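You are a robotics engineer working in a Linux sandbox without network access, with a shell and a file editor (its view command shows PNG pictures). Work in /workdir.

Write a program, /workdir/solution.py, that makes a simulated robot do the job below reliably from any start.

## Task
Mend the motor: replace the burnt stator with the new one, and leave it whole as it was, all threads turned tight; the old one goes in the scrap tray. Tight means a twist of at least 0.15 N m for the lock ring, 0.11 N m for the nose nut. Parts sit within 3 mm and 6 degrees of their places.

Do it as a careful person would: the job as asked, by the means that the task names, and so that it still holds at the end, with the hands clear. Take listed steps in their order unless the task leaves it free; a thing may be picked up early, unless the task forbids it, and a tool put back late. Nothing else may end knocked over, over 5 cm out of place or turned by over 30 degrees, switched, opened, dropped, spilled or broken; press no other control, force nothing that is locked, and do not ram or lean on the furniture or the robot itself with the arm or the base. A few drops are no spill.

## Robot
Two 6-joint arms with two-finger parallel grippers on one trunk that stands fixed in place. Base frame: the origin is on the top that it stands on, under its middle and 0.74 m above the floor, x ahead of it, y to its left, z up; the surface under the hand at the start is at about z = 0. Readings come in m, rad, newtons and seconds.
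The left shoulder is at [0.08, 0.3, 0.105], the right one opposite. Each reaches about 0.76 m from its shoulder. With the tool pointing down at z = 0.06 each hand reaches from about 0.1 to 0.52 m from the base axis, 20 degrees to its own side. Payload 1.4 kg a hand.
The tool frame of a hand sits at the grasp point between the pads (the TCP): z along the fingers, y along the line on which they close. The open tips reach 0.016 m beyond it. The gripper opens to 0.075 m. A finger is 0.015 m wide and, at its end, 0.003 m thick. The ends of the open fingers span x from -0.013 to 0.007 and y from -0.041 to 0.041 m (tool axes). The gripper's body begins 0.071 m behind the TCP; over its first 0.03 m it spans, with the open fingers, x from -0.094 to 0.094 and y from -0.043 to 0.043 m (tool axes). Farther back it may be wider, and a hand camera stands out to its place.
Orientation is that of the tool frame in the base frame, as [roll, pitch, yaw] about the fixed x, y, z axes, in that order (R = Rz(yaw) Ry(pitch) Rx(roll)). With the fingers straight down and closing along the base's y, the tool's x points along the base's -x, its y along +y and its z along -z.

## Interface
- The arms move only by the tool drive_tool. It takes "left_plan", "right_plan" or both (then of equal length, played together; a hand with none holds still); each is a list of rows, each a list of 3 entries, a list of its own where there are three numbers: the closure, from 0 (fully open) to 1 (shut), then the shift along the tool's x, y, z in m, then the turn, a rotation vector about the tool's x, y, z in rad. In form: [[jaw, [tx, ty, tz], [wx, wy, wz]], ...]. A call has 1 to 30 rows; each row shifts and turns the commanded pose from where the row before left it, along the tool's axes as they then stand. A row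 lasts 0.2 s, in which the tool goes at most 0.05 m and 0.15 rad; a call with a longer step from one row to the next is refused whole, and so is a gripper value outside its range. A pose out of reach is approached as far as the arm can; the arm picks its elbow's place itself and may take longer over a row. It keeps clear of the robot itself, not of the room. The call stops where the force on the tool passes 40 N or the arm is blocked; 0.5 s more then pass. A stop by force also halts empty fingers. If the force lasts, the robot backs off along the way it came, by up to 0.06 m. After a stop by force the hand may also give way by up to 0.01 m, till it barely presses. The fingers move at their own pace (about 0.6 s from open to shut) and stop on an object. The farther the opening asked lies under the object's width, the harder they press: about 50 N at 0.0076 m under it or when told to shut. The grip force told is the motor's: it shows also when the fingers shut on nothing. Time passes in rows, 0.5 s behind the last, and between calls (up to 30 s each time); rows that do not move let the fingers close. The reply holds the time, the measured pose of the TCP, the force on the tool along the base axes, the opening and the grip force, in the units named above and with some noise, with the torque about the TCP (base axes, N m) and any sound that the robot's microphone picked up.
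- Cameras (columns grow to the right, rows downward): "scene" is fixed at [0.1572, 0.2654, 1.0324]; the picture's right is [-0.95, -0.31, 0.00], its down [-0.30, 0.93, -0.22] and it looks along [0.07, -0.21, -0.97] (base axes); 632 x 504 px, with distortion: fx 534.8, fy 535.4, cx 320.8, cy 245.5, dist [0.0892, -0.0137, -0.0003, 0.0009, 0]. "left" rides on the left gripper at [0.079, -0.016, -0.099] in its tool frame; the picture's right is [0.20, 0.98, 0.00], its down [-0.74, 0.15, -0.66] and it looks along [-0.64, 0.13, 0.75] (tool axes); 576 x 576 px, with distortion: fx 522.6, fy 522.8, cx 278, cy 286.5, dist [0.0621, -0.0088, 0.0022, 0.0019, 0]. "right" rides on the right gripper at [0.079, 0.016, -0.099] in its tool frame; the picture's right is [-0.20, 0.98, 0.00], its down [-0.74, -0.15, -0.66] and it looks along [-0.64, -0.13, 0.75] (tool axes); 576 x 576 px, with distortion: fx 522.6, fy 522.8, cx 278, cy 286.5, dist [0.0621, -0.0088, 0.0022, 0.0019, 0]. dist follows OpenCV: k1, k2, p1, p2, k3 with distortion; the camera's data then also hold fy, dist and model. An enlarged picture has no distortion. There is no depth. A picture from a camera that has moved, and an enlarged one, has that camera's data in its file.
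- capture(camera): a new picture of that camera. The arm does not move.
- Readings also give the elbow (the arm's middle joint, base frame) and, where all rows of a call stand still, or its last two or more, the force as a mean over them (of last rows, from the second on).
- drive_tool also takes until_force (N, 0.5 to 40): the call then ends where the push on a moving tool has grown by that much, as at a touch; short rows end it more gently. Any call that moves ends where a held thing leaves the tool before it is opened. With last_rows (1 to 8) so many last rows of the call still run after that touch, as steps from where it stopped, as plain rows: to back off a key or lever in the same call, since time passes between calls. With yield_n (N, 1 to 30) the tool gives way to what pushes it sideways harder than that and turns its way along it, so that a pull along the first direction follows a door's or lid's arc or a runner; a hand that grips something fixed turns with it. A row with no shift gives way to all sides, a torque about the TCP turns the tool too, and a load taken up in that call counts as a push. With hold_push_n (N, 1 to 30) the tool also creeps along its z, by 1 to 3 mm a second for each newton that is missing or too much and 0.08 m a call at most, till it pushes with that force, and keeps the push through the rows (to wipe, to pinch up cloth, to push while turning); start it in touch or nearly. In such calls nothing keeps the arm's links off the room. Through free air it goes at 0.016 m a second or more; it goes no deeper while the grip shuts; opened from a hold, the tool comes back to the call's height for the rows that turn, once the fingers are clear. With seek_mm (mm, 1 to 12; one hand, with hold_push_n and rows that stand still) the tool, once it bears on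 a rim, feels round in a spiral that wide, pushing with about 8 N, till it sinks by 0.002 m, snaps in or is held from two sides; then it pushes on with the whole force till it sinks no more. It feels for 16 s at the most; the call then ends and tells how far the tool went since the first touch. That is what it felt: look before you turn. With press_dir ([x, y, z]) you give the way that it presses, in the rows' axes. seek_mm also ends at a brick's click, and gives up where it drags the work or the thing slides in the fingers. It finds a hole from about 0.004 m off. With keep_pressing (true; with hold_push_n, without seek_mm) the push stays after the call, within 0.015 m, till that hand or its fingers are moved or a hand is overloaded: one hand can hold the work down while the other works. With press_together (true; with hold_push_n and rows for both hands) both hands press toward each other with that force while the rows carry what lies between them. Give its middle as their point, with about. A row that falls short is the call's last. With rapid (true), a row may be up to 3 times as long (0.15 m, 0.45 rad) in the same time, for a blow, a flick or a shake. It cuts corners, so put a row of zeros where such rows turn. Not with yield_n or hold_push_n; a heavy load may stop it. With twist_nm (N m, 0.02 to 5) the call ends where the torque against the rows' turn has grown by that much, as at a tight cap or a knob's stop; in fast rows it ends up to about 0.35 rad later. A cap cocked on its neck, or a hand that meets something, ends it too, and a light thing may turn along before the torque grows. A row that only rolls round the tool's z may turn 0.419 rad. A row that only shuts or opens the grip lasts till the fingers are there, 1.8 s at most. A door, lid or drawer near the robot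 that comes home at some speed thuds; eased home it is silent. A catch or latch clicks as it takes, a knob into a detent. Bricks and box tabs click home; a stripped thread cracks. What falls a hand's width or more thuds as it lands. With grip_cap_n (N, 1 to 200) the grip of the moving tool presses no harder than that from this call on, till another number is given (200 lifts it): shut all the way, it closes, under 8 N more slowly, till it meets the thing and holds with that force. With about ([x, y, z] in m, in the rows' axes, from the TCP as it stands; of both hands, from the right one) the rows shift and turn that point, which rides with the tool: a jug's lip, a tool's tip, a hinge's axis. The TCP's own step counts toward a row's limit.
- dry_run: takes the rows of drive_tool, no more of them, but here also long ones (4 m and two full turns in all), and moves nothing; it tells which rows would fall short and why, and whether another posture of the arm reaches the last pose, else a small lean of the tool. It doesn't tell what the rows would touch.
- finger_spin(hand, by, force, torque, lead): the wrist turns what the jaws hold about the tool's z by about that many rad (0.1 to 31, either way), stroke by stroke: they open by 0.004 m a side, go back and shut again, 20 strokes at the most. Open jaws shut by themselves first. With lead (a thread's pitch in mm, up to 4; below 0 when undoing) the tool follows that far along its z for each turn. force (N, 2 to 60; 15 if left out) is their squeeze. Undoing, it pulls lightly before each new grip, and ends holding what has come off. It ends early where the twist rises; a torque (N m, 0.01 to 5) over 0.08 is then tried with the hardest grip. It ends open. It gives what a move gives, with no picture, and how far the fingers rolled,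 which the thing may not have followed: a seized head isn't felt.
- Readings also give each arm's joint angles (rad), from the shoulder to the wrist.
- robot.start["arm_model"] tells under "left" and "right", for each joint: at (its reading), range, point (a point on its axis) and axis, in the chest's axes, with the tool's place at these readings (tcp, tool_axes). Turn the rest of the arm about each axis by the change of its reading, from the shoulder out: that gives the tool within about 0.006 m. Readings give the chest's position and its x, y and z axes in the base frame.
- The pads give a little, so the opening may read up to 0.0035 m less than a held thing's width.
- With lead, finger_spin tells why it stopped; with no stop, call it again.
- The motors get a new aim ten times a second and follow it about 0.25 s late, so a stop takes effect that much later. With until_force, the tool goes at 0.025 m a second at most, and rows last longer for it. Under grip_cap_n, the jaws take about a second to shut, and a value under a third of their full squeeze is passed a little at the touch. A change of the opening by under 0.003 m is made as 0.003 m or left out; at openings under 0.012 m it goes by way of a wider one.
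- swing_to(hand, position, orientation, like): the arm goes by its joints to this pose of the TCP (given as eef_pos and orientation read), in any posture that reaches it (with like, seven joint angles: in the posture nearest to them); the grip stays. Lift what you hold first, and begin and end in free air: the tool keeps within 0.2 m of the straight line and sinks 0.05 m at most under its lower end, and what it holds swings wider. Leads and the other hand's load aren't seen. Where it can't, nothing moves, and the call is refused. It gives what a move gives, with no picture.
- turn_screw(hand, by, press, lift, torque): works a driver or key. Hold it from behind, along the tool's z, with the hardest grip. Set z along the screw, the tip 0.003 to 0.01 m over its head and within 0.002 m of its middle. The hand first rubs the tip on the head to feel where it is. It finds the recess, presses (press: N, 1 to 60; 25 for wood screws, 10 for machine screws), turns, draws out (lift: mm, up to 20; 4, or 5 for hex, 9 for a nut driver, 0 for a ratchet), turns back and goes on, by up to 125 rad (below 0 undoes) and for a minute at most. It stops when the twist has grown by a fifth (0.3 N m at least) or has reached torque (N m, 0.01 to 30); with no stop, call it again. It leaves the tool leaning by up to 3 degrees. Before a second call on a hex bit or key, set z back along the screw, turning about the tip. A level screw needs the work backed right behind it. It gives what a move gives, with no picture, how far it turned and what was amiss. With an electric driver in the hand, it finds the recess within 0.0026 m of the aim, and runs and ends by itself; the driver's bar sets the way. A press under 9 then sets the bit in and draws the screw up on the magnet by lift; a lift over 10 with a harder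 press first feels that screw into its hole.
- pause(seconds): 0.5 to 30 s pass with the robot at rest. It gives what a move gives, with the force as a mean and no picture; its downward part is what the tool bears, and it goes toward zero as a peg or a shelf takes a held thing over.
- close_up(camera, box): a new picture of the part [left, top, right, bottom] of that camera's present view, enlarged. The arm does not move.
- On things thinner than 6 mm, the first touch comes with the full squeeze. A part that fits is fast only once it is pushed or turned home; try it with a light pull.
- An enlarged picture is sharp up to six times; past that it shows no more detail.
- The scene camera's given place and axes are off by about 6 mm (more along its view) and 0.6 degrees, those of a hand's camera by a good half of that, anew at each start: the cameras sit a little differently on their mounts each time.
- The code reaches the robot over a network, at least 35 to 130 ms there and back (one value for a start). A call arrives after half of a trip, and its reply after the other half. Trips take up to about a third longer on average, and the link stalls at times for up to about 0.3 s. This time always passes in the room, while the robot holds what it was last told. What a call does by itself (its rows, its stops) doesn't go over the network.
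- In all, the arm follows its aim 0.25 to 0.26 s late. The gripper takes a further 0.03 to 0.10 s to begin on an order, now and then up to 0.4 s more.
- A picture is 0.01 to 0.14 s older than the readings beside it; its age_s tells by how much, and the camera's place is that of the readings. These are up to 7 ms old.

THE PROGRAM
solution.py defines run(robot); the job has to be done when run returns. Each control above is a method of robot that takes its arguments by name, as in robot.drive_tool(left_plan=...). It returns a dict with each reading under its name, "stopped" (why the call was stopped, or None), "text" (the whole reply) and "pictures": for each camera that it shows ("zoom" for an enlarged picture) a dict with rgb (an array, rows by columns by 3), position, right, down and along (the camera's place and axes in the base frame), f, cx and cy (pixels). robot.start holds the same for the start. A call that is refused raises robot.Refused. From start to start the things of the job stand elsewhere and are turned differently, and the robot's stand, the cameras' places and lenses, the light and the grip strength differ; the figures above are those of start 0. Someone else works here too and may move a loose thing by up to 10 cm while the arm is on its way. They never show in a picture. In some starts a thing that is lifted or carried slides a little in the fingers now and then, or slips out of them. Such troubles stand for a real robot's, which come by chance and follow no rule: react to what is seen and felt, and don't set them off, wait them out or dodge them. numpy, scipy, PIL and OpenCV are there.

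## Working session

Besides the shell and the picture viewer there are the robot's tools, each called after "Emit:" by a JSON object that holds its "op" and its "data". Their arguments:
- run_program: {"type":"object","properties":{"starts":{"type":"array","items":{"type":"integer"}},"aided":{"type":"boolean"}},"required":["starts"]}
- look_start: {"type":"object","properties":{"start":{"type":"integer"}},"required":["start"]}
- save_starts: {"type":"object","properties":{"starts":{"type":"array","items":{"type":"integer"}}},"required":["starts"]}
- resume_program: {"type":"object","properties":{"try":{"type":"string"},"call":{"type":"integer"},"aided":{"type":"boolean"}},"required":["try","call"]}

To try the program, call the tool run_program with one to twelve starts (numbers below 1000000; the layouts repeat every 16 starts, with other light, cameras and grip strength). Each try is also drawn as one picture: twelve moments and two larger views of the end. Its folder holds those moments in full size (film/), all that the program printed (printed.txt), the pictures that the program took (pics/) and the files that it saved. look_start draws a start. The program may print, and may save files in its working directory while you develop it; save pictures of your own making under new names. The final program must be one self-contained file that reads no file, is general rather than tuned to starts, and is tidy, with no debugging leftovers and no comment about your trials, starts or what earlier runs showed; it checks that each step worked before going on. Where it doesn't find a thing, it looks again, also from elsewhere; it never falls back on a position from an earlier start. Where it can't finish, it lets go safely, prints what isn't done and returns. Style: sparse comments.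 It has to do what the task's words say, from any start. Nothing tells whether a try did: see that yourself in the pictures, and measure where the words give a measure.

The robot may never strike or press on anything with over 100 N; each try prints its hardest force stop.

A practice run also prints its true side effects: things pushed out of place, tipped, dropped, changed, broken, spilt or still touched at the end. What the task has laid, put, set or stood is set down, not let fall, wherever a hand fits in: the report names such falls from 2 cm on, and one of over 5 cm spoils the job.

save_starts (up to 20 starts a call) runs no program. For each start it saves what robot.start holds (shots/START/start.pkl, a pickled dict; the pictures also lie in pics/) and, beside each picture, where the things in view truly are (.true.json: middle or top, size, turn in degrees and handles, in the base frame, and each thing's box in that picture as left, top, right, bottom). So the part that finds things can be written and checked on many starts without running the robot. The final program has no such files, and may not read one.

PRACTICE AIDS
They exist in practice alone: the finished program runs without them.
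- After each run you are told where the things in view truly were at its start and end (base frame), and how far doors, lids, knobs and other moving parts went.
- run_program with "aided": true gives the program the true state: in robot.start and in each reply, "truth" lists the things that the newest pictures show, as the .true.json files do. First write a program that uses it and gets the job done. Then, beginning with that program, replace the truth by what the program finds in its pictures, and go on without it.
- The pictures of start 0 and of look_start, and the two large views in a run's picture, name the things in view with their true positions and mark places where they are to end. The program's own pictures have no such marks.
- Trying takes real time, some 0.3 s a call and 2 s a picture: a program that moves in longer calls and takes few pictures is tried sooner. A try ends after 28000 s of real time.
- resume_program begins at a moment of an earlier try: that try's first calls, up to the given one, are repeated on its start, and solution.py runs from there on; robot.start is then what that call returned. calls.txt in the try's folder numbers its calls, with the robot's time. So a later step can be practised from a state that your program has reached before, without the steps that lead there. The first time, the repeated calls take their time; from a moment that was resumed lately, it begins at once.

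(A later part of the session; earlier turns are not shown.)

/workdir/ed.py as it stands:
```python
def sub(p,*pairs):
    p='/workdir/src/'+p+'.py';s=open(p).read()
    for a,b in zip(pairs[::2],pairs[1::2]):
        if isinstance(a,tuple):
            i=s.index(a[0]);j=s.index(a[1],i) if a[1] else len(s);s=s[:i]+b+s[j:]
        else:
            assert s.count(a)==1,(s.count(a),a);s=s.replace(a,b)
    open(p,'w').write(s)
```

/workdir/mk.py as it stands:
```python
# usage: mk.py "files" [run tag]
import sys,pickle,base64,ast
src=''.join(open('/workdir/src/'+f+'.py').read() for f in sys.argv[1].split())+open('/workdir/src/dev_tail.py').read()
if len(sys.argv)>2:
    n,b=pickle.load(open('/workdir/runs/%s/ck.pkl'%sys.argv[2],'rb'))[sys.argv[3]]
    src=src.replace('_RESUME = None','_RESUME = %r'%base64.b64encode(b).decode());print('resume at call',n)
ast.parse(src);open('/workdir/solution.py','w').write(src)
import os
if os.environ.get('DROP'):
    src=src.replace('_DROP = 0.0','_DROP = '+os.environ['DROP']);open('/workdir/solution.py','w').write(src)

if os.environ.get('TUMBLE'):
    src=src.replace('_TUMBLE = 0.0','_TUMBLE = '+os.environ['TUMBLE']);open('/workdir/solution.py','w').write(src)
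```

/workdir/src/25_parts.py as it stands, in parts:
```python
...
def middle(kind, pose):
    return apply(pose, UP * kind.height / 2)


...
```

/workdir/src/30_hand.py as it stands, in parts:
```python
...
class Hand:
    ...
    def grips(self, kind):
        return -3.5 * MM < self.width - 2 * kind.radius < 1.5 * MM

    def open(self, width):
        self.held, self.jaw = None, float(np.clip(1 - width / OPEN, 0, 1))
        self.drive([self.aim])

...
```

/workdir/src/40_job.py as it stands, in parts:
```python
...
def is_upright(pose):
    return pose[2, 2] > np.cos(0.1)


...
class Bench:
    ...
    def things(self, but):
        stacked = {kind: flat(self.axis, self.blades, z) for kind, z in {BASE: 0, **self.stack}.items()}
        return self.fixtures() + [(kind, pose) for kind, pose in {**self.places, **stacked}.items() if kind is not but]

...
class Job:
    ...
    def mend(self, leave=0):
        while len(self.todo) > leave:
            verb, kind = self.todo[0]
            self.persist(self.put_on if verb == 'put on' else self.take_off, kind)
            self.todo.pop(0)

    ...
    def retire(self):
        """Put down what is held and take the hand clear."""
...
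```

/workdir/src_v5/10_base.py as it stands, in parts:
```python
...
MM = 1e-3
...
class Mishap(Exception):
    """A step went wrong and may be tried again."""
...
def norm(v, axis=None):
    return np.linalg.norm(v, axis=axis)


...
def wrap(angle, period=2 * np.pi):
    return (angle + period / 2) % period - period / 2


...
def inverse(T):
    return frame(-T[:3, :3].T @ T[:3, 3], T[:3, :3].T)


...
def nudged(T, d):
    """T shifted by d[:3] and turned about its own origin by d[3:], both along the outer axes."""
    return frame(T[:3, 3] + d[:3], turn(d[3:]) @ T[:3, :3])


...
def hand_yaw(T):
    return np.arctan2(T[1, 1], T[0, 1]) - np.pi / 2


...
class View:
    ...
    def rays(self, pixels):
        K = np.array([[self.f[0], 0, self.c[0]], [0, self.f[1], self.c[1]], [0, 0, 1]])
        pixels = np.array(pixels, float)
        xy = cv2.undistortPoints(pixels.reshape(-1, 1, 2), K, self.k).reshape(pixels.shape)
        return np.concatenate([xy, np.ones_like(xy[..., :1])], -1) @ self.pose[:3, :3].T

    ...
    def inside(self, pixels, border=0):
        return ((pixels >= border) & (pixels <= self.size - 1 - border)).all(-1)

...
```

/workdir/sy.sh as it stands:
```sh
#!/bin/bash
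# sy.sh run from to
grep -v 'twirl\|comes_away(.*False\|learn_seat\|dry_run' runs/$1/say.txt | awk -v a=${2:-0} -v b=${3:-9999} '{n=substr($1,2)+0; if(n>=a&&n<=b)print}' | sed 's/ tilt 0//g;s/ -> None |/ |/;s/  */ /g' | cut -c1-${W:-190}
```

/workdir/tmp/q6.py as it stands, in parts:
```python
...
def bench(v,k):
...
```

```bash
cd /workdir && W=175 ./sy.sh 034_start107 602 1950 | grep -i "nut\|\*\*" | grep -v "sharpen\|plate\|-> None {\|take_off" | sed 's/ yaw [-0-9.]*//g;s/nut . //' | head -75
```

```text
#602 t747 @@ DROP nose nut.00 | tcp[ -0.9 3.2 134.9] r1.95 l-0.01 w21.4 foot[ -1.1 2.2 117.3] hold[ 0.9 0. 17.6] -0.4 tw-0.02
#603 t749 ** Mishap in offer(nut): the part slipped out of the fingers | tcp[ -0.8 2.6 135.3] r1.95 l-0.01 w75.0 tw-0.01
#603 t749 recover(nut)
#608 t756 search(nut [324.7 98.3])
#751 t967 put_on(nut)
#751 t967 fetch(nut)
#751 t967 make_room(nut)
#787 t1006 search(nut)
#830 t1058 sight([529.9 140.1] 0.12) -> T[475.5 136.8 6.8] tilt 33 {[-0.067, 0.11] z-0.003 tilt 90 n830}
#839 t1068 study(T[475.5 136.8 6.8] tilt 33) -> ((0.4604 0.2338 0.2225 0.156) T[477.2 136. 5.6] tilt 52) {[-0.067, 0.11] z-0.003 tilt 90 n839}
#911 t1160 sight([311.9 162.1] 0.12) -> T[382.5 207.7 8.1] tilt 16 {[-0.067, 0.11] z-0.003 tilt 90 n911}
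#920 t1176 study(T[382.5 207.7 8.1] tilt 16) -> ((0.7428 0.6259 0.5614 0.5478) T[386.4 206.1 -2.3]) {[-0.067, 0.11] z-0.003 tilt 90 n920}
#920 t1176 pick(nut .)
#923 t1187 sight([386.4 206. ] 0.02) -> T[387.2 209.8 1.9] tilt 17 {[-0.067, 0.11] z-0.003 tilt 90 n923}
#925 t1190 sight([383.7 210.8] 0.02) -> T[385.6 209. 1.2] tilt 17 {[-0.067, 0.11] z-0.003 tilt 90 n925}
#931 t1196 shut(nut T[386. 209.1 1.7] tilt 17 35) | tcp[ 60.3 112.4 26. ] r-0.40 l-0.30 w22.8 foot[ 59.8 112.7 1.7] hold[-6.6 0. 23.4] -32.5 tw-0.01 
#932 t1197 park(nut)
#935 t1202 @@ DROP nose nut.25 | tcp[-22.2 122.8 131.3] r1.03 l-0.61 w22.8 foot[-23.5 112.3 109.5] hold[-6.6 0. 23.4] -32.5 tw0.01
#936 t1203 ** Mishap in park(nut): the part slipped out of the fingers | tcp[-22. 122.9 131.6] r1.02 l-0.62 w75.0 tw0.05
#936 t1203 recover(nut)
#937 t1205 search(nut [303.5 218.7])
#947 t1219 sight([221.9 124.1] 0.12) -> T[294. 198.2 16.9] tilt 180 {[-0.067, 0.11] z-0.003 tilt 90 n947}
#956 t1229 study(T[294. 198.2 16.9] tilt 180) -> ((0.5027 0.3595 0.3457 0.199) T[300.6 198.1 5.3] tilt 39) {[-0.067, 0.11] z-0.003 tilt 90 n956
#1077 t1391 sight([303.5 218.7] 0.12) -> T[370. 247.5 27.9] tilt 86 {[-0.067, 0.11] z-0.003 tilt 90 n1077}
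#1086 t1405 study(T[370. 247.5 27.9] tilt 86) -> ((0.5144 0.3923 0.342 0.03556) T[372.8 261.1 12.3] tilt 112) {[-0.067, 0.11] z-0.003 tilt 90 n
#1090 t1414 sight([221.9 124.1] 0.12) -> T[304.3 203.6 15.6] tilt 90 {[-0.067, 0.11] z-0.003 tilt 90 n1090}
#1099 t1427 study(T[304.3 203.6 15.6] tilt 90) -> ((0.6115 0.6024 0.5942 0.3885) T[296.7 200.3 1.1]) {[-0.067, 0.11] z-0.003 tilt 90 n1099}
#1102 t1432 sight([323.9 226.1] 0.12) -> T[378.5 259.4 11.1] tilt 87 {[-0.067, 0.11] z-0.003 tilt 90 n1102}
#1111 t1446 study(T[378.5 259.4 11.1] tilt 87) -> ((0.4451 0.4282 0.3233 0.05592) T[372.1 259.9 11. ] tilt 111) {[-0.067, 0.11] z-0.003 tilt 90
#1141 t1501 sight([295.9 204.1] 0.12) -> T[298.7 196.1 15. ] tilt 180 {[-0.067, 0.11] z-0.003 tilt 90 n1141}
#1150 t1514 study(T[298.7 196.1 15. ] tilt 180) -> ((0.6921 0.6485 0.6402 0.3351) T[297.6 200.4 -1.5]) {[-0.067, 0.11] z-0.003 tilt 90 n1150}
#1153 t1524 ** Mishap in pick(propeller .): the propeller is not where it was | tcp[ 60.5 111.5 64.7] r-0.38 l0.01 w45.1 tw0.03
#1211 t1583 ** Mishap in fetch(nut): the nose nut lies out of reach | tcp[ 0.5 -0.4 97. ] r0.00 l-0.00 w45.2 tw0.02
#1211 t1583 recover(nut)
#1216 t1587 search(nut [297.6 200.4])
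#1219 t1588 sight([297.6 200.4] 0.12) -> T[282. 139.9 25.6] tilt 60 {[-0.067, 0.11] z-0.003 tilt 90 n1219}
#1228 t1601 study(T[282. 139.9 25.6] tilt 60) -> ((0.4325 0.3553 0.3072 0.2847) T[301.4 117.1 -3.7]) {[-0.067, 0.11] z-0.003 tilt 90 n1228}
#1371 t1832 put_on(nut)
#1371 t1832 fetch(nut)
#1371 t1832 make_room(nut)
#1406 t1869 search(nut)
#1443 t1911 sight([531.9 138.1] 0.12) -> T[480.8 138.5 5.5] tilt 33 {[-0.067, 0.11] z-0.003 tilt 90 n1443}
#1452 t1920 study(T[480.8 138.5 5.5] tilt 33) -> ((0.4674 0.2303 0.2286 0.1095) T[482.3 137.8 6.5] tilt 68) {[-0.067, 0.11] z-0.003 tilt 90 n14
#1533 t2027 sight([311.9 160.1] 0.12) -> T[289.6 119.3 11.4] tilt 86 {[-0.067, 0.11] z-0.003 tilt 90 n1533}
#1542 t2039 study(T[289.6 119.3 11.4] tilt 86) -> ((0.6872 0.5424 0.3928 0.2937) T[286.3 125.4 14.2] tilt 85) {[-0.067, 0.11] z-0.003 tilt 90 n
#1542 t2039 pick(nut .)
#1545 t2050 sight([295. 116.6] 0.02) -> T[289.6 115.2 12.7] tilt 84 {[-0.067, 0.11] z-0.003 tilt 90 n1545}
#1547 t2052 sight([298.1 106.4] 0.02) -> T[287.1 114.9 15.1] tilt 82 {[-0.067, 0.11] z-0.003 tilt 90 n1547}
#1551 t2058 ** Mishap in pick(nut .): stopped in row 2 (left hand): the force on the tool passed its limit at 42 N (the readings are from after the stop); the commanded pose i
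#1551 t2058 recover(nut)
#1556 t2062 search(nut [287.1 114.9])
#1559 t2063 sight([287.1 114.9] 0.12) -> T[289.3 117.5 17.1] tilt 80 {[-0.067, 0.11] z-0.003 tilt 90 n1559}
#1568 t2073 study(T[289.3 117.5 17.1] tilt 80) -> ((0.3215 0.09559 0.07712 0.04714) T[281.2 123.8 27.9] tilt 88) {[-0.067, 0.11] z-0.003 tilt 9
#1605 t2124 sight([529.9 138.1] 0.12) -> T[472. 142.1 18.8] tilt 33 {[-0.067, 0.11] z-0.003 tilt 90 n1605}
#1614 t2134 study(T[472. 142.1 18.8] tilt 33) -> ((0.3823 0.1713 0.165 0.1114) T[472.1 132.7 7.8] tilt 89) {[-0.067, 0.11] z-0.003 tilt 90 n1614
#1692 t2235 sight([311.9 160.1] 0.12) -> T[292.9 121.1 12.3] tilt 80 {[-0.067, 0.11] z-0.003 tilt 90 n1692}
#1701 t2245 study(T[292.9 121.1 12.3] tilt 80) -> ((0.4051 0.1428 0.1265 0.05749) T[288. 131.6 25.8] tilt 87) {[-0.067, 0.11] z-0.003 tilt 90 n
#1717 t2277 sight([-68.1 116.1] 0.12) -> T[-83.9 100.5 14.4] tilt 91 {[-0.067, 0.11] z-0.003 tilt 90 n1717}
#1734 t2305 study(T[-83.9 100.5 14.4] tilt 91) -> ((0.8803 0.8769 0.8133 0.7265) T[-83.2 101.3 17. ] tilt 92) {[-0.067, 0.11] z-0.003 tilt 90 n17
#1734 t2305 pick(nut .)
#1752 t2322 sight([-73. 108.3] 0.02) -> T[-83.2 101.6 17.8] tilt 92 {[-0.067, 0.11] z-0.003 tilt 90 n1752}
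#1754 t2323 sight([-73. 108.6] 0.02) -> T[-85. 101.7 17.2] tilt 92 {[-0.067, 0.11] z-0.003 tilt 90 n1754}
#1760 t2329 shut(nut T[-83.9 102.5 17.8] tilt 91 35) | tcp[-395.1 17.6 27.1] r-0.41 l0.52 w21.4 foot[-410.4 8.2 17.8] hold[-10.8 0. 17. ] -60.9 tw0.01 
#1761 t2330 park(nut)
#1765 t2345 still_bare(. nut T[358.9 329.1 4.7] tilt 24) -> True 
#1771 t2350 sight([356.6 326.1] 0.02) -> T[349.1 337.3 -3. ] {[0.349, 0.339] z0.0 n1771}
#1771 t2350 set_down(nut T[358.9 330.7 24.9] tilt 143 0.0436) | tcp[ 31.1 266.4 64.5] r1.38 l-0.66 w43.3 tw0.05 
#1821 t2402 ** Mishap in fetch(nut): the nose nut lies out of reach | tcp[ 0.9 -0.5 98.5] r0.01 l0.00 w45.2 tw-0.01
#1821 t2402 recover(nut)
#1826 t2405 search(nut [349.1 337.3])
#1829 t2407 sight([349.1 337.3] 0.12) -> T[353.5 340.8 -3.4] {[0.349, 0.339] z0.0 n1829}
#1830 t2407 put_on(nut)
#1830 t2407 fetch(nut)
#1830 t2407 pick(nut .)
#1833 t2410 sight([353.6 340.8] 0.02) -> T[354.5 338.6 -3.9] {[0.349, 0.339] z0.0 n1833}
```

```bash
cd /workdir && python3 - <<'E'
from ed import sub
sub('30_hand',
"        self.held = self.hold = None\n","        self.held = self.hold = self.span = None\n",
"if self.held and not self.grips(self.held):","if self.held and not self.grips():",
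"""    def grips(self, kind):
        return -3.5 * MM < self.width - 2 * kind.radius < 1.5 * MM
""","""    def grips(self):
        return -3.5 * MM < self.width - self.span < 1.5 * MM
""",
("""        if not self.grips(kind):""","""    @property
    def foot"""),
"""        hold = inverse(self.pose) @ pose
        self.span = kind.height if by_the_ends(hold) else 2 * kind.radius
        if not self.grips():
            raise Mishap('the fingers missed the ' + kind.name)
        if not by_the_ends(hold):
            hold = nudged(hold, np.r_[0, -hold[1, 3], 0, np.cross(hold[:3, 2], hold[:3, 2] * [1, 0, 1])])
        self.held, self.hold, self.dropped = kind, hold, False

    @property
    def lean(self):
        \"\"\"The lean at which the held part stands upright; held by its ends, it can only lie on its side.\"\"\"
        return np.pi / 2 if by_the_ends(self.hold) else np.arctan2(-self.hold[0, 2], -self.hold[2, 2])

""",
"""class Hand:
""","""def by_the_ends(hold):
    return abs(hold[1, 2]) > 0.7


class Hand:
""")
sub('40_job',
"""            if abs(askew) < 0.4 and abs(wrap(hand_yaw(tool) - yaw)) < 0.1:
                options.append((cost + (0 if is_upright(pose) else 6 * upward + 3 * abs(askew)), tool, yaw, lean, shallow))
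""","""            if abs(askew) > 0.98:
                # By its ends, a part that has rolled against something can be brought out into the open.
                options.append((cost + 10, tool, yaw, lean, shallow))
            elif abs(askew) < 0.4 and abs(wrap(hand_yaw(tool) - yaw)) < 0.1:
                options.append((cost + (0 if is_upright(pose) else 6 * upward + 3 * abs(askew)), tool, yaw, lean, shallow))
""",
"""            if merits[0] < least or merits[:2][-1] < least - 0.2:
                return False
""","""            if merits[0] < least or merits[:2][-1] < least - 0.2:
                return False
        if bench.inside_another(kind, pose):
            return False
""",
"""    def floors(self, kind, spot, eye):""","""    def inside_another(self, kind, pose):
        return any(norm(middle(kind, pose) - middle(other, at)) < 0.8 * (kind.core + other.core) for other, at in self.things(kind))

    def floors(self, kind, spot, eye):""")
sub('25_parts',"        self.vivid =","        self.core = min(self.radius, self.height / 2)\n        self.vivid =")
E
grep -n "grips(" src/*.py | cut -c1-140; DROP=0.3 python3 mk.py "10_base 20_plate 25_parts 30_hand 40_job" 034_start102 on_spacer
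```

```text
src/30_hand.py:194:            if self.held and not self.grips():
src/30_hand.py:292:    def grips(self):
src/30_hand.py:306:        if not self.grips():
src/40_job.py:432:        leans = {lean: cost for cost, _, lean in reversed(self.shaft_grips(kind))}
src/40_job.py:572:    def shaft_grips(self, kind, leans=LEANS):
src/40_job.py:588:            grips = self.shaft_grips(kind)
src/40_job.py:731:        grips = self.shaft_grips(kind, [hand.lean]) if abs(hand.lean) < 0.7 else []
resume at call 466
```

```bash
cd /workdir && cat > src/expd.py <<'E'

def resume(p, job):
    job.mend(len(job.todo) - 1); job.retire()
E
python3 mk.py "10_base 20_plate 25_parts 30_hand 40_job expd" 034_start102 on_spacer
```

```text
resume at call 466
```

Emit:
{"op": "resume_program", "data": {"try": "034_start102", "call": 466, "aided": true}}

```text
start 102: the program ran to its end; ended at 766 s after 108 calls; force stops 0; side effects: none; picture: runs/036_start102/film.png
truly, at the start (base frame, m): new stator middle [0.269, 0.049, 0.007], turned 134.0 degrees; rotor bell middle [0.255, 0.17, 0.041], turned -135.0 degrees; long propeller middle [0.255, 0.17, 0.065], turned -135.0 degrees; propeller washer middle [0.255, 0.17, 0.074], turned -135.0 degrees; nose nut middle [0.255, 0.17, 0.091], turned -135.0 degrees; burnt stator middle [0.255, 0.17, 0.029], turned -135.0 degrees; scrap tray top [0.13, 0.092, 0.004], turned 126.0 degrees; leaflet middle [0.568, 0.04, 0.133], turned -120.0 degrees; scrap tray middle [0.13, 0.092, 0.013], turned 126.0 degrees
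truly, at the end (base frame, m): new stator middle [0.255, 0.17, 0.029], turned 151.0 degrees; brass spacer middle [0.255, 0.17, 0.05], turned -91.0 degrees; rotor bell middle [0.402, 0.428, 0.018], turned -81.0 degrees; long propeller middle [0.364, 0.323, 0.005], turned -66.0 degrees; propeller washer middle [0.392, 0.156, 0.004], turned -128.0 degrees; lock ring middle [0.255, 0.17, 0.04], turned -41.0 degrees; nose nut middle [0.337, 0.104, 0.013], turned -73.0 degrees; burnt stator middle [0.13, 0.094, 0.011], turned -102.0 degrees; scrap tray top [0.124, 0.088, 0.004], turned 130.0 degrees; leaflet middle [0.568, 0.04, 0.133], turned -120.0 degrees; scrap tray middle [0.124, 0.088, 0.013], turned 130.0 degrees
```

```bash
cd /workdir; W=190 ./sy.sh 036_start102 | grep -v "sharpen" | head -50
```

```text
#466 t659 put_on(spacer)
#466 t659 fetch(spacer)
#466 t659 pick(spacer .)
#470 t665 sight(spacer . [298.8 242.3] 0.02) -> T[303.8 239.9 4.1] tilt 85 yaw 153 {[0.302, 0.241] z-0.003 yaw -121.0 tilt 90 n470}
#472 t666 sight(spacer . [299.9 242. ] 0.02) -> T[303.1 237.9 4.8] tilt 85 yaw 152 {[0.302, 0.241] z-0.003 yaw -121.0 tilt 90 n472}
#478 t672 shut(spacer T[303.1 237.7 6.6] tilt 85 yaw 152 35) | tcp[45.7 70.5 18.3] r1.18 l-0.00 w8.6 foot[49.8 69.1 6.6] hold[-1.3 -4.2 11.7] 90.0 tw0.01 
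#479 t673 park(spacer)
#482 t676 still_bare(. spacer T[264.3 302.3 7.9] tilt 85 yaw -174) -> True 
#489 t682 sight(spacer . [259. 301.8] 0.02) -> T[261.3 305. 2.5] tilt 84 yaw -177 {[0.261, 0.304] z-0.003 yaw -93.0 tilt 90 n489}
#489 t682 set_down(spacer T[260.1 301.3 19.7] tilt 180 yaw -93 0.036) | tcp[ 1.9 131.3 43.1] r1.55 l-0.00 w35.6 tw-0.02 
#489 t682 pick(spacer .)
#504 t689 sight(spacer . [256.9 304.8] 0.02) -> T[265.6 304.7 4.4] tilt 90 yaw -180 {[0.261, 0.304] z-0.003 yaw -93.0 tilt 90 n504}
#506 t690 sight(spacer . [261.2 304.7] 0.02) -> T[267.1 305.5 4.2] tilt 91 yaw 180 {[0.261, 0.304] z-0.003 yaw -93.0 tilt 90 n506}
#512 t697 shut(spacer T[265. 304.3 4.9] tilt 91 yaw 179 35) | tcp[ 3.5 131.4 16.3] r0.43 l0.77 w15.8 foot[ 11.9 135.2 4.9] hold[ 1.3 0. 14.6] -46.2 tw0.02 
#513 t698 park(spacer)
#517 t712 still_bare(. spacer T[241.5 457.3 4.2] tilt 13 yaw -153) -> True 
#523 t717 sight(spacer . [241.1 459.5] 0.02) -> T[240.1 463.9 5.3] tilt 14 yaw -152 {[0.246, 0.465] z0.0 yaw 59.0 n523}
#523 t717 set_down(spacer T[236.1 464.6 15.8] tilt 147 yaw -53 0.036) | tcp[-27.7 312. 48.1] r1.41 l-0.59 w35.6 tw0.03 
#523 t717 pick(spacer .)
#526 t720 sight(spacer . [240.5 462.8] 0.02) -> T[240.6 466.5 0.1] tilt 10 yaw -153 {[0.246, 0.465] z0.0 yaw 59.0 n526}
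#528 t722 sight(spacer . [240.8 465.7] 0.02) -> T[240.5 466.2 -1. ] tilt 3 yaw -152 {[0.246, 0.465] z0.0 yaw 59.0 n528}
#534 t727 shut(spacer T[241. 464.9 0.9] tilt 1 yaw -152 35) | tcp[-12.8 295.4 18.3] r1.17 l0.07 w14.9 foot[-13.1 296. 0.9] hold[ 0.7 0. 17.4] 2.8 tw0.01 
#535 t728 park(spacer)
#538 t732 still_bare(. spacer T[259.9 301.9 0. ] yaw 166) -> True 
#545 t738 sight(spacer . [262.1 302.4] 0.02) -> T[261.8 303.2 -2.1] tilt 1 yaw 167 {[0.264, 0.303] z0.0 yaw 17.0 n545}
#545 t738 set_down(spacer T[259.8 301.7 17.5] tilt 177 yaw -112 0.036) | tcp[ 13.9 131.4 42.8] r1.20 l0.05 w36.0 tw-0.04 
#545 t738 pick(spacer .)
#548 t739 sight(spacer . [261.8 303.2] 0.02) -> T[260.9 303.3 -2.9] tilt 1 yaw 167 {[0.264, 0.303] z0.0 yaw 17.0 n548}
#550 t740 sight(spacer . [260.9 303.3] 0.02) -> T[261.4 303.1 -2.7] tilt 1 yaw 167 {[0.264, 0.303] z0.0 yaw 17.0 n550}
#556 t745 shut(spacer T[261.1 302.3 -1.3] yaw 167 35) | tcp[ 6.5 134.5 16.2] r1.17 l-0.00 w14.9 foot[ 6.3 134.3 -1.3] hold[ 0.2 0. 17.5] -0.3 tw0.02 
#557 t746 offer(spacer)
#560 t752 measure() | tcp[ 2.6 0.6 117.6] r0.01 l0.00 w14.9 foot[ 2.9 -0.2 99.5] hold[-0.6 -0.5 18.1] -0.4 tw0.06 
#568 t760 press(0.046) | tcp[ 0.3 -0.5 63.3] r-0.00 l-0.01 w14.9 foot[ 0.4 -1.2 45.1] hold[-0.6 -0.5 18.1] -0.4 tw0.04 
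#572 t763 level_on_shaft(spacer .) -> 0.04536 {[0.255, 0.17] z0.046 yaw -91.0 n572}
#572 t763 retire()
#574 t766 real 145 cpu 13 calls 574
```

```bash
cd /workdir && rm -rf src_v6 && cp -r src src_v6 && cat > clean.sh <<'E'
#!/bin/bash
cd /workdir; cat src/10_base.py src/20_plate.py src/25_parts.py src/30_hand.py src/40_job.py > solution.py
python3 - <<'P'
import ast,re,collections
s=open('/workdir/solution.py').read();t=ast.parse(s)
names=collections.Counter(re.findall(r'[A-Za-z_]\w*',s))
for n in ast.walk(t):
    if isinstance(n,(ast.FunctionDef,ast.ClassDef)) and names[n.name]<2 and not n.name.startswith('__') and n.name!='run': print('unused def',n.name)
    if isinstance(n,ast.Name) and isinstance(n.ctx,ast.Store) and names[n.id]<2 and n.id!='_': print('unused name',n.id,n.lineno)
    if isinstance(n,ast.Attribute) and isinstance(n.ctx,ast.Store) and names[n.attr]<2: print('unused attr',n.attr,n.lineno)
    if isinstance(n,ast.FunctionDef):
        loads={m.id for m in ast.walk(n) if isinstance(m,ast.Name) and isinstance(m.ctx,ast.Load)}
        for a in n.args.args:
            if a.arg not in loads and a.arg!='self': print('unused arg',n.name,a.arg)
        for m in ast.walk(n):
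            if isinstance(m,ast.Name) and isinstance(m.ctx,ast.Store) and m.id not in loads and m.id!='_': print('unused local',n.name,m.id)
L=[len(l) for l in s.split('\n')];print(len(L),'lines; over 120:',sum(l>120 for l in L),'over 130:',sum(l>130 for l in L),'max',max(L))
P
E
chmod +x clean.sh; ./clean.sh
```

```text
unused def on_level
1921 lines; over 120: 39 over 130: 12 max 143
```

```bash
cd /workdir && grep -n "on_level\|\.rays(" src/[1-4]*.py; python3 - <<'E'
from ed import sub
sub('10_base',("    def rays(self, pixels):","    def inside("),"")
E
./clean.sh; python3 -c "import solution"
```

```text
src/10_base.py:194:    def on_level(self, pixels, z):
src/10_base.py:195:        rays, eye = self.rays(pixels), self.pose[:3, 3]
1911 lines; over 120: 39 over 130: 12 max 143
```

Emit:
{"op": "run_program", "data": {"starts": [200,201,202,203,204,205,206,208,209,210,211,212]}}

```text
start 200: the program ran to its end; ended at 877 s after 648 calls; force stops 0; side effects: none; picture: runs/037_start200/film.png
truly, at the start (base frame, m): new stator middle [0.188, 0.022, 0.007], turned -106.0 degrees; rotor bell middle [0.325, 0.099, 0.041], turned -135.0 degrees; long propeller middle [0.325, 0.099, 0.065], turned -135.0 degrees; propeller washer middle [0.325, 0.099, 0.074], turned -135.0 degrees; nose nut middle [0.325, 0.099, 0.091], turned -135.0 degrees; burnt stator middle [0.325, 0.099, 0.029], turned -135.0 degrees; scrap tray top [0.219, -0.12, 0.004], turned -135.0 degrees; scrap tray middle [0.219, -0.12, 0.013], turned -135.0 degrees; leaflet middle [0.579, -0.121, 0.133], turned -137.0 degrees
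truly, at the end (base frame, m): new stator middle [0.325, 0.099, 0.029], turned -78.0 degrees; rotor bell middle [0.325, 0.099, 0.041], turned -52.0 degrees; long propeller middle [0.325, 0.099, 0.065], turned -136.0 degrees; propeller washer middle [0.325, 0.099, 0.074], turned -137.0 degrees; lock ring middle [0.325, 0.099, 0.04], turned -123.0 degrees; nose nut middle [0.325, 0.099, 0.091], turned -45.0 degrees; burnt stator middle [0.217, -0.115, 0.011], turned -164.0 degrees; scrap tray top [0.219, -0.12, 0.004], turned -135.0 degrees; scrap tray middle [0.219, -0.12, 0.013], turned -135.0 degrees; leaflet middle [0.579, -0.121, 0.133], turned -137.0 degrees

start 201: the program ran to its end; ended at 879 s after 633 calls; force stops 0; side effects: none; picture: runs/037_start201/film.png
truly, at the start (base frame, m): new stator middle [0.399, 0.135, 0.007], turned -145.0 degrees; rotor bell middle [0.29, 0.134, 0.041], turned -135.0 degrees; long propeller middle [0.29, 0.134, 0.065], turned -135.0 degrees; propeller washer middle [0.29, 0.134, 0.074], turned -135.0 degrees; nose nut middle [0.29, 0.134, 0.091], turned -135.0 degrees; burnt stator middle [0.29, 0.134, 0.029], turned -135.0 degrees; scrap tray top [0.184, -0.085, 0.004], turned -135.0 degrees; leaflet middle [0.464, -0.159, 0.133], turned -123.0 degrees; scrap tray middle [0.184, -0.085, 0.013], turned -135.0 degrees
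truly, at the end (base frame, m): new stator middle [0.29, 0.134, 0.029], turned -155.0 degrees; rotor bell middle [0.29, 0.134, 0.041], turned -136.0 degrees; long propeller middle [0.29, 0.135, 0.065], turned -135.0 degrees; propeller washer middle [0.29, 0.134, 0.074], turned -140.0 degrees; lock ring middle [0.29, 0.134, 0.04], turned -121.0 degrees; nose nut middle [0.29, 0.134, 0.091], turned -50.0 degrees; burnt stator middle [0.18, -0.078, 0.011], turned -160.0 degrees; scrap tray top [0.184, -0.085, 0.004], turned -135.0 degrees; leaflet middle [0.464, -0.159, 0.133], turned -123.0 degrees; scrap tray middle [0.184, -0.085, 0.013], turned -135.0 degrees

start 202: the program ran to its end; ended at 956 s after 685 calls; force stops 0; side effects: none; picture: runs/037_start202/film.png
truly, at the start (base frame, m): new stator middle [0.332, 0.006, 0.007], turned 94.0 degrees; rotor bell middle [0.29, 0.134, 0.041], turned -135.0 degrees; long propeller middle [0.29, 0.134, 0.065], turned -135.0 degrees; propeller washer middle [0.29, 0.134, 0.074], turned -135.0 degrees; lock ring middle [0.29, 0.134, 0.04], turned -135.0 degrees; nose nut middle [0.29, 0.134, 0.091], turned -135.0 degrees; burnt stator middle [0.29, 0.134, 0.029], turned -135.0 degrees; scrap tray top [0.184, -0.085, 0.004], turned -135.0 degrees; leaflet middle [0.528, -0.07, 0.133], turned -147.0 degrees; scrap tray middle [0.184, -0.085, 0.013], turned -135.0 degrees
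truly, at the end (base frame, m): new stator middle [0.29, 0.134, 0.029], turned 38.0 degrees; rotor bell middle [0.29, 0.134, 0.041], turned -136.0 degrees; long propeller middle [0.29, 0.135, 0.065], turned -135.0 degrees; propeller washer middle [0.29, 0.134, 0.074], turned -137.0 degrees; lock ring middle [0.29, 0.134, 0.04], turned -123.0 degrees; nose nut middle [0.29, 0.134, 0.091], turned -61.0 degrees; burnt stator middle [0.184, -0.088, 0.011], turned -161.0 degrees; scrap tray top [0.184, -0.085, 0.004], turned -135.0 degrees; leaflet middle [0.528, -0.07, 0.133], turned -147.0 degrees; scrap tray middle [0.184, -0.085, 0.013], turned -135.0 degrees

start 203: the program ran to its end; ended at 921 s after 643 calls; force stops 0; side effects: none; picture: runs/037_start203/film.png
truly, at the start (base frame, m): new stator middle [0.168, -0.03, 0.007], turned -83.0 degrees; rotor bell middle [0.325, 0.099, 0.041], turned -135.0 degrees; long propeller middle [0.325, 0.099, 0.065], turned -135.0 degrees; propeller washer middle [0.325, 0.099, 0.074], turned -135.0 degrees; lock ring middle [0.325, 0.099, 0.04], turned -135.0 degrees; nose nut middle [0.325, 0.099, 0.091], turned -135.0 degrees; burnt stator middle [0.325, 0.099, 0.029], turned -135.0 degrees; scrap tray top [0.219, -0.12, 0.004], turned -135.0 degrees; scrap tray middle [0.219, -0.12, 0.013], turned -135.0 degrees; leaflet middle [0.586, 0.026, 0.133], turned -123.0 degrees
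truly, at the end (base frame, m): new stator middle [0.326, 0.099, 0.029], turned -39.0 degrees; rotor bell middle [0.325, 0.099, 0.041], turned -135.0 degrees; long propeller middle [0.325, 0.099, 0.065], turned -134.0 degrees; propeller washer middle [0.325, 0.099, 0.074], turned -145.0 degrees; lock ring middle [0.325, 0.099, 0.04], turned -120.0 degrees; nose nut middle [0.325, 0.099, 0.091], turned -37.0 degrees; burnt stator middle [0.221, -0.123, 0.011], turned -144.0 degrees; scrap tray top [0.219, -0.12, 0.004], turned -135.0 degrees; scrap tray middle [0.219, -0.12, 0.013], turned -135.0 degrees; leaflet middle [0.586, 0.026, 0.133], turned -123.0 degrees

start 204: the program ran to its end; ended at 903 s after 656 calls; force stops 0; side effects: none; picture: runs/037_start204/film.png
truly, at the start (base frame, m): new stator middle [0.437, 0.031, 0.007], turned 36.0 degrees; rotor bell middle [0.361, 0.134, 0.041], turned -135.0 degrees; long propeller middle [0.361, 0.134, 0.065], turned -135.0 degrees; propeller washer middle [0.361, 0.134, 0.074], turned -135.0 degrees; nose nut middle [0.361, 0.134, 0.091], turned -135.0 degrees; burnt stator middle [0.361, 0.134, 0.029], turned -135.0 degrees; scrap tray top [0.235, -0.044, 0.004], turned -59.0 degrees; leaflet middle [0.598, -0.192, 0.133], turned -134.0 degrees; scrap tray middle [0.235, -0.044, 0.013], turned -59.0 degrees
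truly, at the end (base frame, m): new stator middle [0.361, 0.135, 0.029], turned -46.0 degrees; rotor bell middle [0.36, 0.134, 0.041], turned -48.0 degrees; long propeller middle [0.361, 0.134, 0.065], turned -135.0 degrees; propeller washer middle [0.361, 0.135, 0.074], turned -139.0 degrees; lock ring middle [0.361, 0.134, 0.04], turned 70.0 degrees; nose nut middle [0.361, 0.134, 0.091], turned 73.0 degrees; burnt stator middle [0.24, -0.041, 0.011], turned 102.0 degrees; scrap tray top [0.235, -0.044, 0.004], turned -59.0 degrees; leaflet middle [0.598, -0.192, 0.133], turned -134.0 degrees; scrap tray middle [0.235, -0.044, 0.013], turned -59.0 degrees

start 205: the program ran to its end; ended at 903 s after 636 calls; force stops 0; side effects: none; picture: runs/037_start205/film.png
truly, at the start (base frame, m): new stator middle [0.182, 0.245, 0.007], turned 115.0 degrees; rotor bell middle [0.29, 0.205, 0.041], turned -135.0 degrees; long propeller middle [0.29, 0.205, 0.065], turned -135.0 degrees; propeller washer middle [0.29, 0.205, 0.074], turned -135.0 degrees; nose nut middle [0.29, 0.205, 0.091], turned -135.0 degrees; burnt stator middle [0.29, 0.205, 0.029], turned -135.0 degrees; scrap tray top [0.184, -0.014, 0.004], turned -135.0 degrees; scrap tray middle [0.184, -0.014, 0.013], turned -135.0 degrees; leaflet middle [0.529, -0.014, 0.133], turned -126.0 degrees
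truly, at the end (base frame, m): new stator middle [0.29, 0.205, 0.029], turned 72.0 degrees; rotor bell middle [0.29, 0.205, 0.041], turned -135.0 degrees; long propeller middle [0.29, 0.205, 0.065], turned -135.0 degrees; propeller washer middle [0.29, 0.205, 0.074], turned -135.0 degrees; lock ring middle [0.29, 0.205, 0.04], turned -145.0 degrees; nose nut middle [0.29, 0.205, 0.091], turned -75.0 degrees; burnt stator middle [0.178, -0.016, 0.011], turned -141.0 degrees; scrap tray top [0.184, -0.014, 0.004], turned -135.0 degrees; scrap tray middle [0.184, -0.014, 0.013], turned -135.0 degrees; leaflet middle [0.529, -0.014, 0.133], turned -126.0 degrees

start 206: the program ran to its end; ended at 891 s after 827 calls; force stops 0; side effects: none; picture: runs/037_start206/film.png
truly, at the start (base frame, m): new stator middle [0.071, 0.055, 0.007], turned 179.0 degrees; rotor bell middle [0.325, 0.17, 0.041], turned -135.0 degrees; long propeller middle [0.325, 0.17, 0.065], turned -135.0 degrees; propeller washer middle [0.325, 0.17, 0.074], turned -135.0 degrees; nose nut middle [0.325, 0.17, 0.091], turned -135.0 degrees; scrap tray top [0.219, -0.049, 0.004], turned -135.0 degrees; scrap tray middle [0.219, -0.049, 0.013], turned -135.0 degrees; leaflet middle [0.603, 0.03, 0.133], turned -148.0 degrees
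truly, at the end (base frame, m): new stator middle [0.326, 0.17, 0.029], turned -136.0 degrees; rotor bell middle [0.325, 0.169, 0.041], turned -133.0 degrees; long propeller middle [0.326, 0.17, 0.065], turned -134.0 degrees; propeller washer middle [0.325, 0.169, 0.074], turned -143.0 degrees; lock ring middle [0.325, 0.17, 0.04], turned 5.0 degrees; nose nut middle [0.325, 0.17, 0.091], turned -69.0 degrees; burnt stator middle [0.217, -0.048, 0.011], turned -160.0 degrees; scrap tray top [0.219, -0.049, 0.004], turned -135.0 degrees; scrap tray middle [0.219, -0.049, 0.013], turned -135.0 degrees; leaflet middle [0.603, 0.03, 0.133], turned -148.0 degrees

start 208: the program ran to its end; ended at 912 s after 638 calls; force stops 0; side effects: none; picture: runs/037_start208/film.png
truly, at the start (base frame, m): new stator middle [0.19, 0.178, 0.007], turned 155.0 degrees; rotor bell middle [0.325, 0.099, 0.041], turned -135.0 degrees; long propeller middle [0.325, 0.099, 0.065], turned -135.0 degrees; propeller washer middle [0.325, 0.099, 0.074], turned -135.0 degrees; nose nut middle [0.325, 0.099, 0.091], turned -135.0 degrees; burnt stator middle [0.325, 0.099, 0.029], turned -135.0 degrees; scrap tray top [0.168, -0.098, 0.004], turned -47.0 degrees; scrap tray middle [0.168, -0.098, 0.013], turned -47.0 degrees; leaflet middle [0.558, -0.138, 0.133], turned -121.0 degrees
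truly, at the end (base frame, m): new stator middle [0.325, 0.099, 0.029], turned 161.0 degrees; rotor bell middle [0.325, 0.099, 0.041], turned -136.0 degrees; long propeller middle [0.326, 0.099, 0.065], turned -134.0 degrees; propeller washer middle [0.325, 0.098, 0.074], turned -136.0 degrees; lock ring middle [0.325, 0.099, 0.04], turned -14.0 degrees; nose nut middle [0.325, 0.099, 0.091], turned -46.0 degrees; burnt stator middle [0.169, -0.095, 0.011], turned 121.0 degrees; scrap tray top [0.168, -0.098, 0.004], turned -47.0 degrees; scrap tray middle [0.168, -0.098, 0.013], turned -47.0 degrees; leaflet middle [0.558, -0.138, 0.133], turned -121.0 degrees

start 209: the program ran to its end; ended at 868 s after 626 calls; force stops 0; side effects: none; picture: runs/037_start209/film.png
truly, at the start (base frame, m): new stator middle [0.186, 0.123, 0.007], turned 135.0 degrees; rotor bell middle [0.396, 0.17, 0.041], turned -135.0 degrees; long propeller middle [0.396, 0.17, 0.065], turned -135.0 degrees; nose nut middle [0.396, 0.17, 0.091], turned -135.0 degrees; scrap tray top [0.326, -0.001, 0.004], turned -147.0 degrees; scrap tray middle [0.326, -0.001, 0.013], turned -147.0 degrees; leaflet middle [0.638, -0.055, 0.133], turned -121.0 degrees
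truly, at the end (base frame, m): new stator middle [0.396, 0.17, 0.029], turned 157.0 degrees; rotor bell middle [0.396, 0.169, 0.041], turned -49.0 degrees; long propeller middle [0.396, 0.17, 0.065], turned -135.0 degrees; propeller washer middle [0.395, 0.17, 0.074], turned -135.0 degrees; lock ring middle [0.396, 0.17, 0.04], turned -143.0 degrees; nose nut middle [0.396, 0.17, 0.091], turned -75.0 degrees; burnt stator middle [0.335, -0.001, 0.011], turned -162.0 degrees; scrap tray top [0.326, -0.001, 0.004], turned -147.0 degrees; scrap tray middle [0.326, -0.001, 0.013], turned -147.0 degrees; leaflet middle [0.638, -0.055, 0.133], turned -121.0 degrees

start 210: the program ran to its end; ended at 885 s after 641 calls; force stops 0; side effects: none; picture: runs/037_start210/film.png
truly, at the start (base frame, m): new stator middle [0.197, 0.255, 0.007], turned 24.0 degrees; rotor bell middle [0.361, 0.205, 0.041], turned -135.0 degrees; long propeller middle [0.361, 0.205, 0.065], turned -135.0 degrees; propeller washer middle [0.361, 0.205, 0.074], turned -135.0 degrees; lock ring middle [0.361, 0.205, 0.04], turned -135.0 degrees; nose nut middle [0.361, 0.205, 0.091], turned -135.0 degrees; burnt stator middle [0.361, 0.205, 0.029], turned -135.0 degrees; scrap tray middle [0.291, 0.025, 0.013], turned 115.0 degrees; leaflet middle [0.608, -0.011, 0.133], turned -128.0 degrees
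truly, at the end (base frame, m): new stator middle [0.361, 0.205, 0.029], turned 12.0 degrees; rotor bell middle [0.361, 0.205, 0.041], turned -136.0 degrees; long propeller middle [0.361, 0.205, 0.065], turned -136.0 degrees; propeller washer middle [0.361, 0.205, 0.074], turned -130.0 degrees; lock ring middle [0.361, 0.205, 0.04], turned -139.0 degrees; nose nut middle [0.361, 0.205, 0.091], turned -40.0 degrees; burnt stator middle [0.289, 0.021, 0.011], turned -87.0 degrees; scrap tray middle [0.291, 0.025, 0.013], turned 115.0 degrees; leaflet middle [0.608, -0.011, 0.133], turned -128.0 degrees

start 211: the program ran to its end; ended at 896 s after 649 calls; force stops 0; side effects: none; picture: runs/037_start211/film.png
truly, at the start (base frame, m): new stator middle [0.136, 0.209, 0.007], turned -159.0 degrees; rotor bell middle [0.29, 0.134, 0.041], turned -135.0 degrees; long propeller middle [0.29, 0.134, 0.065], turned -135.0 degrees; propeller washer middle [0.29, 0.134, 0.074], turned -135.0 degrees; nose nut middle [0.29, 0.134, 0.091], turned -135.0 degrees; scrap tray top [0.244, -0.026, 0.004], turned -126.0 degrees; scrap tray middle [0.244, -0.026, 0.013], turned -126.0 degrees; leaflet middle [0.579, -0.016, 0.133], turned -139.0 degrees
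truly, at the end (base frame, m): new stator middle [0.29, 0.135, 0.029], turned -180.0 degrees; brass spacer middle [0.29, 0.135, 0.05], turned -136.0 degrees; rotor bell middle [0.29, 0.135, 0.041], turned -137.0 degrees; long propeller middle [0.29, 0.134, 0.065], turned -136.0 degrees; propeller washer middle [0.29, 0.134, 0.074], turned -158.0 degrees; lock ring middle [0.29, 0.134, 0.04], turned -123.0 degrees; nose nut middle [0.29, 0.134, 0.091], turned 52.0 degrees; burnt stator middle [0.25, -0.031, 0.011], turned -139.0 degrees; scrap tray top [0.244, -0.026, 0.004], turned -126.0 degrees; scrap tray middle [0.244, -0.026, 0.013], turned -126.0 degrees; leaflet middle [0.579, -0.016, 0.133], turned -139.0 degrees

start 212: the program ran to its end; ended at 876 s after 628 calls; force stops 0; side effects: none; picture: runs/037_start212/film.png
truly, at the start (base frame, m): new stator middle [0.454, 0.113, 0.007], turned -35.0 degrees; rotor bell middle [0.325, 0.17, 0.041], turned -135.0 degrees; long propeller middle [0.325, 0.17, 0.065], turned -135.0 degrees; propeller washer middle [0.325, 0.17, 0.074], turned -135.0 degrees; lock ring middle [0.325, 0.17, 0.04], turned -135.0 degrees; nose nut middle [0.325, 0.17, 0.091], turned -135.0 degrees; burnt stator middle [0.325, 0.17, 0.029], turned -135.0 degrees; scrap tray top [0.226, 0.024, 0.004], turned -69.0 degrees; scrap tray middle [0.226, 0.024, 0.013], turned -69.0 degrees; leaflet middle [0.602, -0.117, 0.133], turned -135.0 degrees
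truly, at the end (base frame, m): new stator middle [0.325, 0.17, 0.029], turned -36.0 degrees; rotor bell middle [0.326, 0.17, 0.041], turned -136.0 degrees; long propeller middle [0.325, 0.17, 0.065], turned -134.0 degrees; propeller washer middle [0.326, 0.169, 0.074], turned -140.0 degrees; lock ring middle [0.325, 0.17, 0.04], turned -135.0 degrees; nose nut middle [0.325, 0.17, 0.091], turned -73.0 degrees; burnt stator middle [0.223, 0.022, 0.011], turned -89.0 degrees; scrap tray top [0.226, 0.024, 0.004], turned -69.0 degrees; scrap tray middle [0.226, 0.024, 0.013], turned -69.0 degrees; leaflet middle [0.602, -0.117, 0.133], turned -135.0 degrees
```

```bash
cd /workdir; cp solution.py tmp/solution_037.py; head -5 runs/037_start200/calls.txt | cut -c1-200; for r in runs/037_*; do echo $r $(grep -ci "crack" $r/calls.txt) $(grep -ci "thud" $r/calls.txt) $(cat $r/printed.txt | wc -c); done
```

```text
1 0.1 s capture
2 0.2 s dry_run
3 2.8 s drive_tool
4 2.8 s capture
5 2.9 s dry_run
runs/037_start200 0 0 0
runs/037_start201 0 0 0
runs/037_start202 0 0 0
runs/037_start203 0 0 0
runs/037_start204 0 0 0
runs/037_start205 0 0 0
runs/037_start206 0 0 0
runs/037_start208 0 0 0
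runs/037_start209 0 0 0
runs/037_start210 0 0 0
runs/037_start211 0 0 0
runs/037_start212 0 0 0
```

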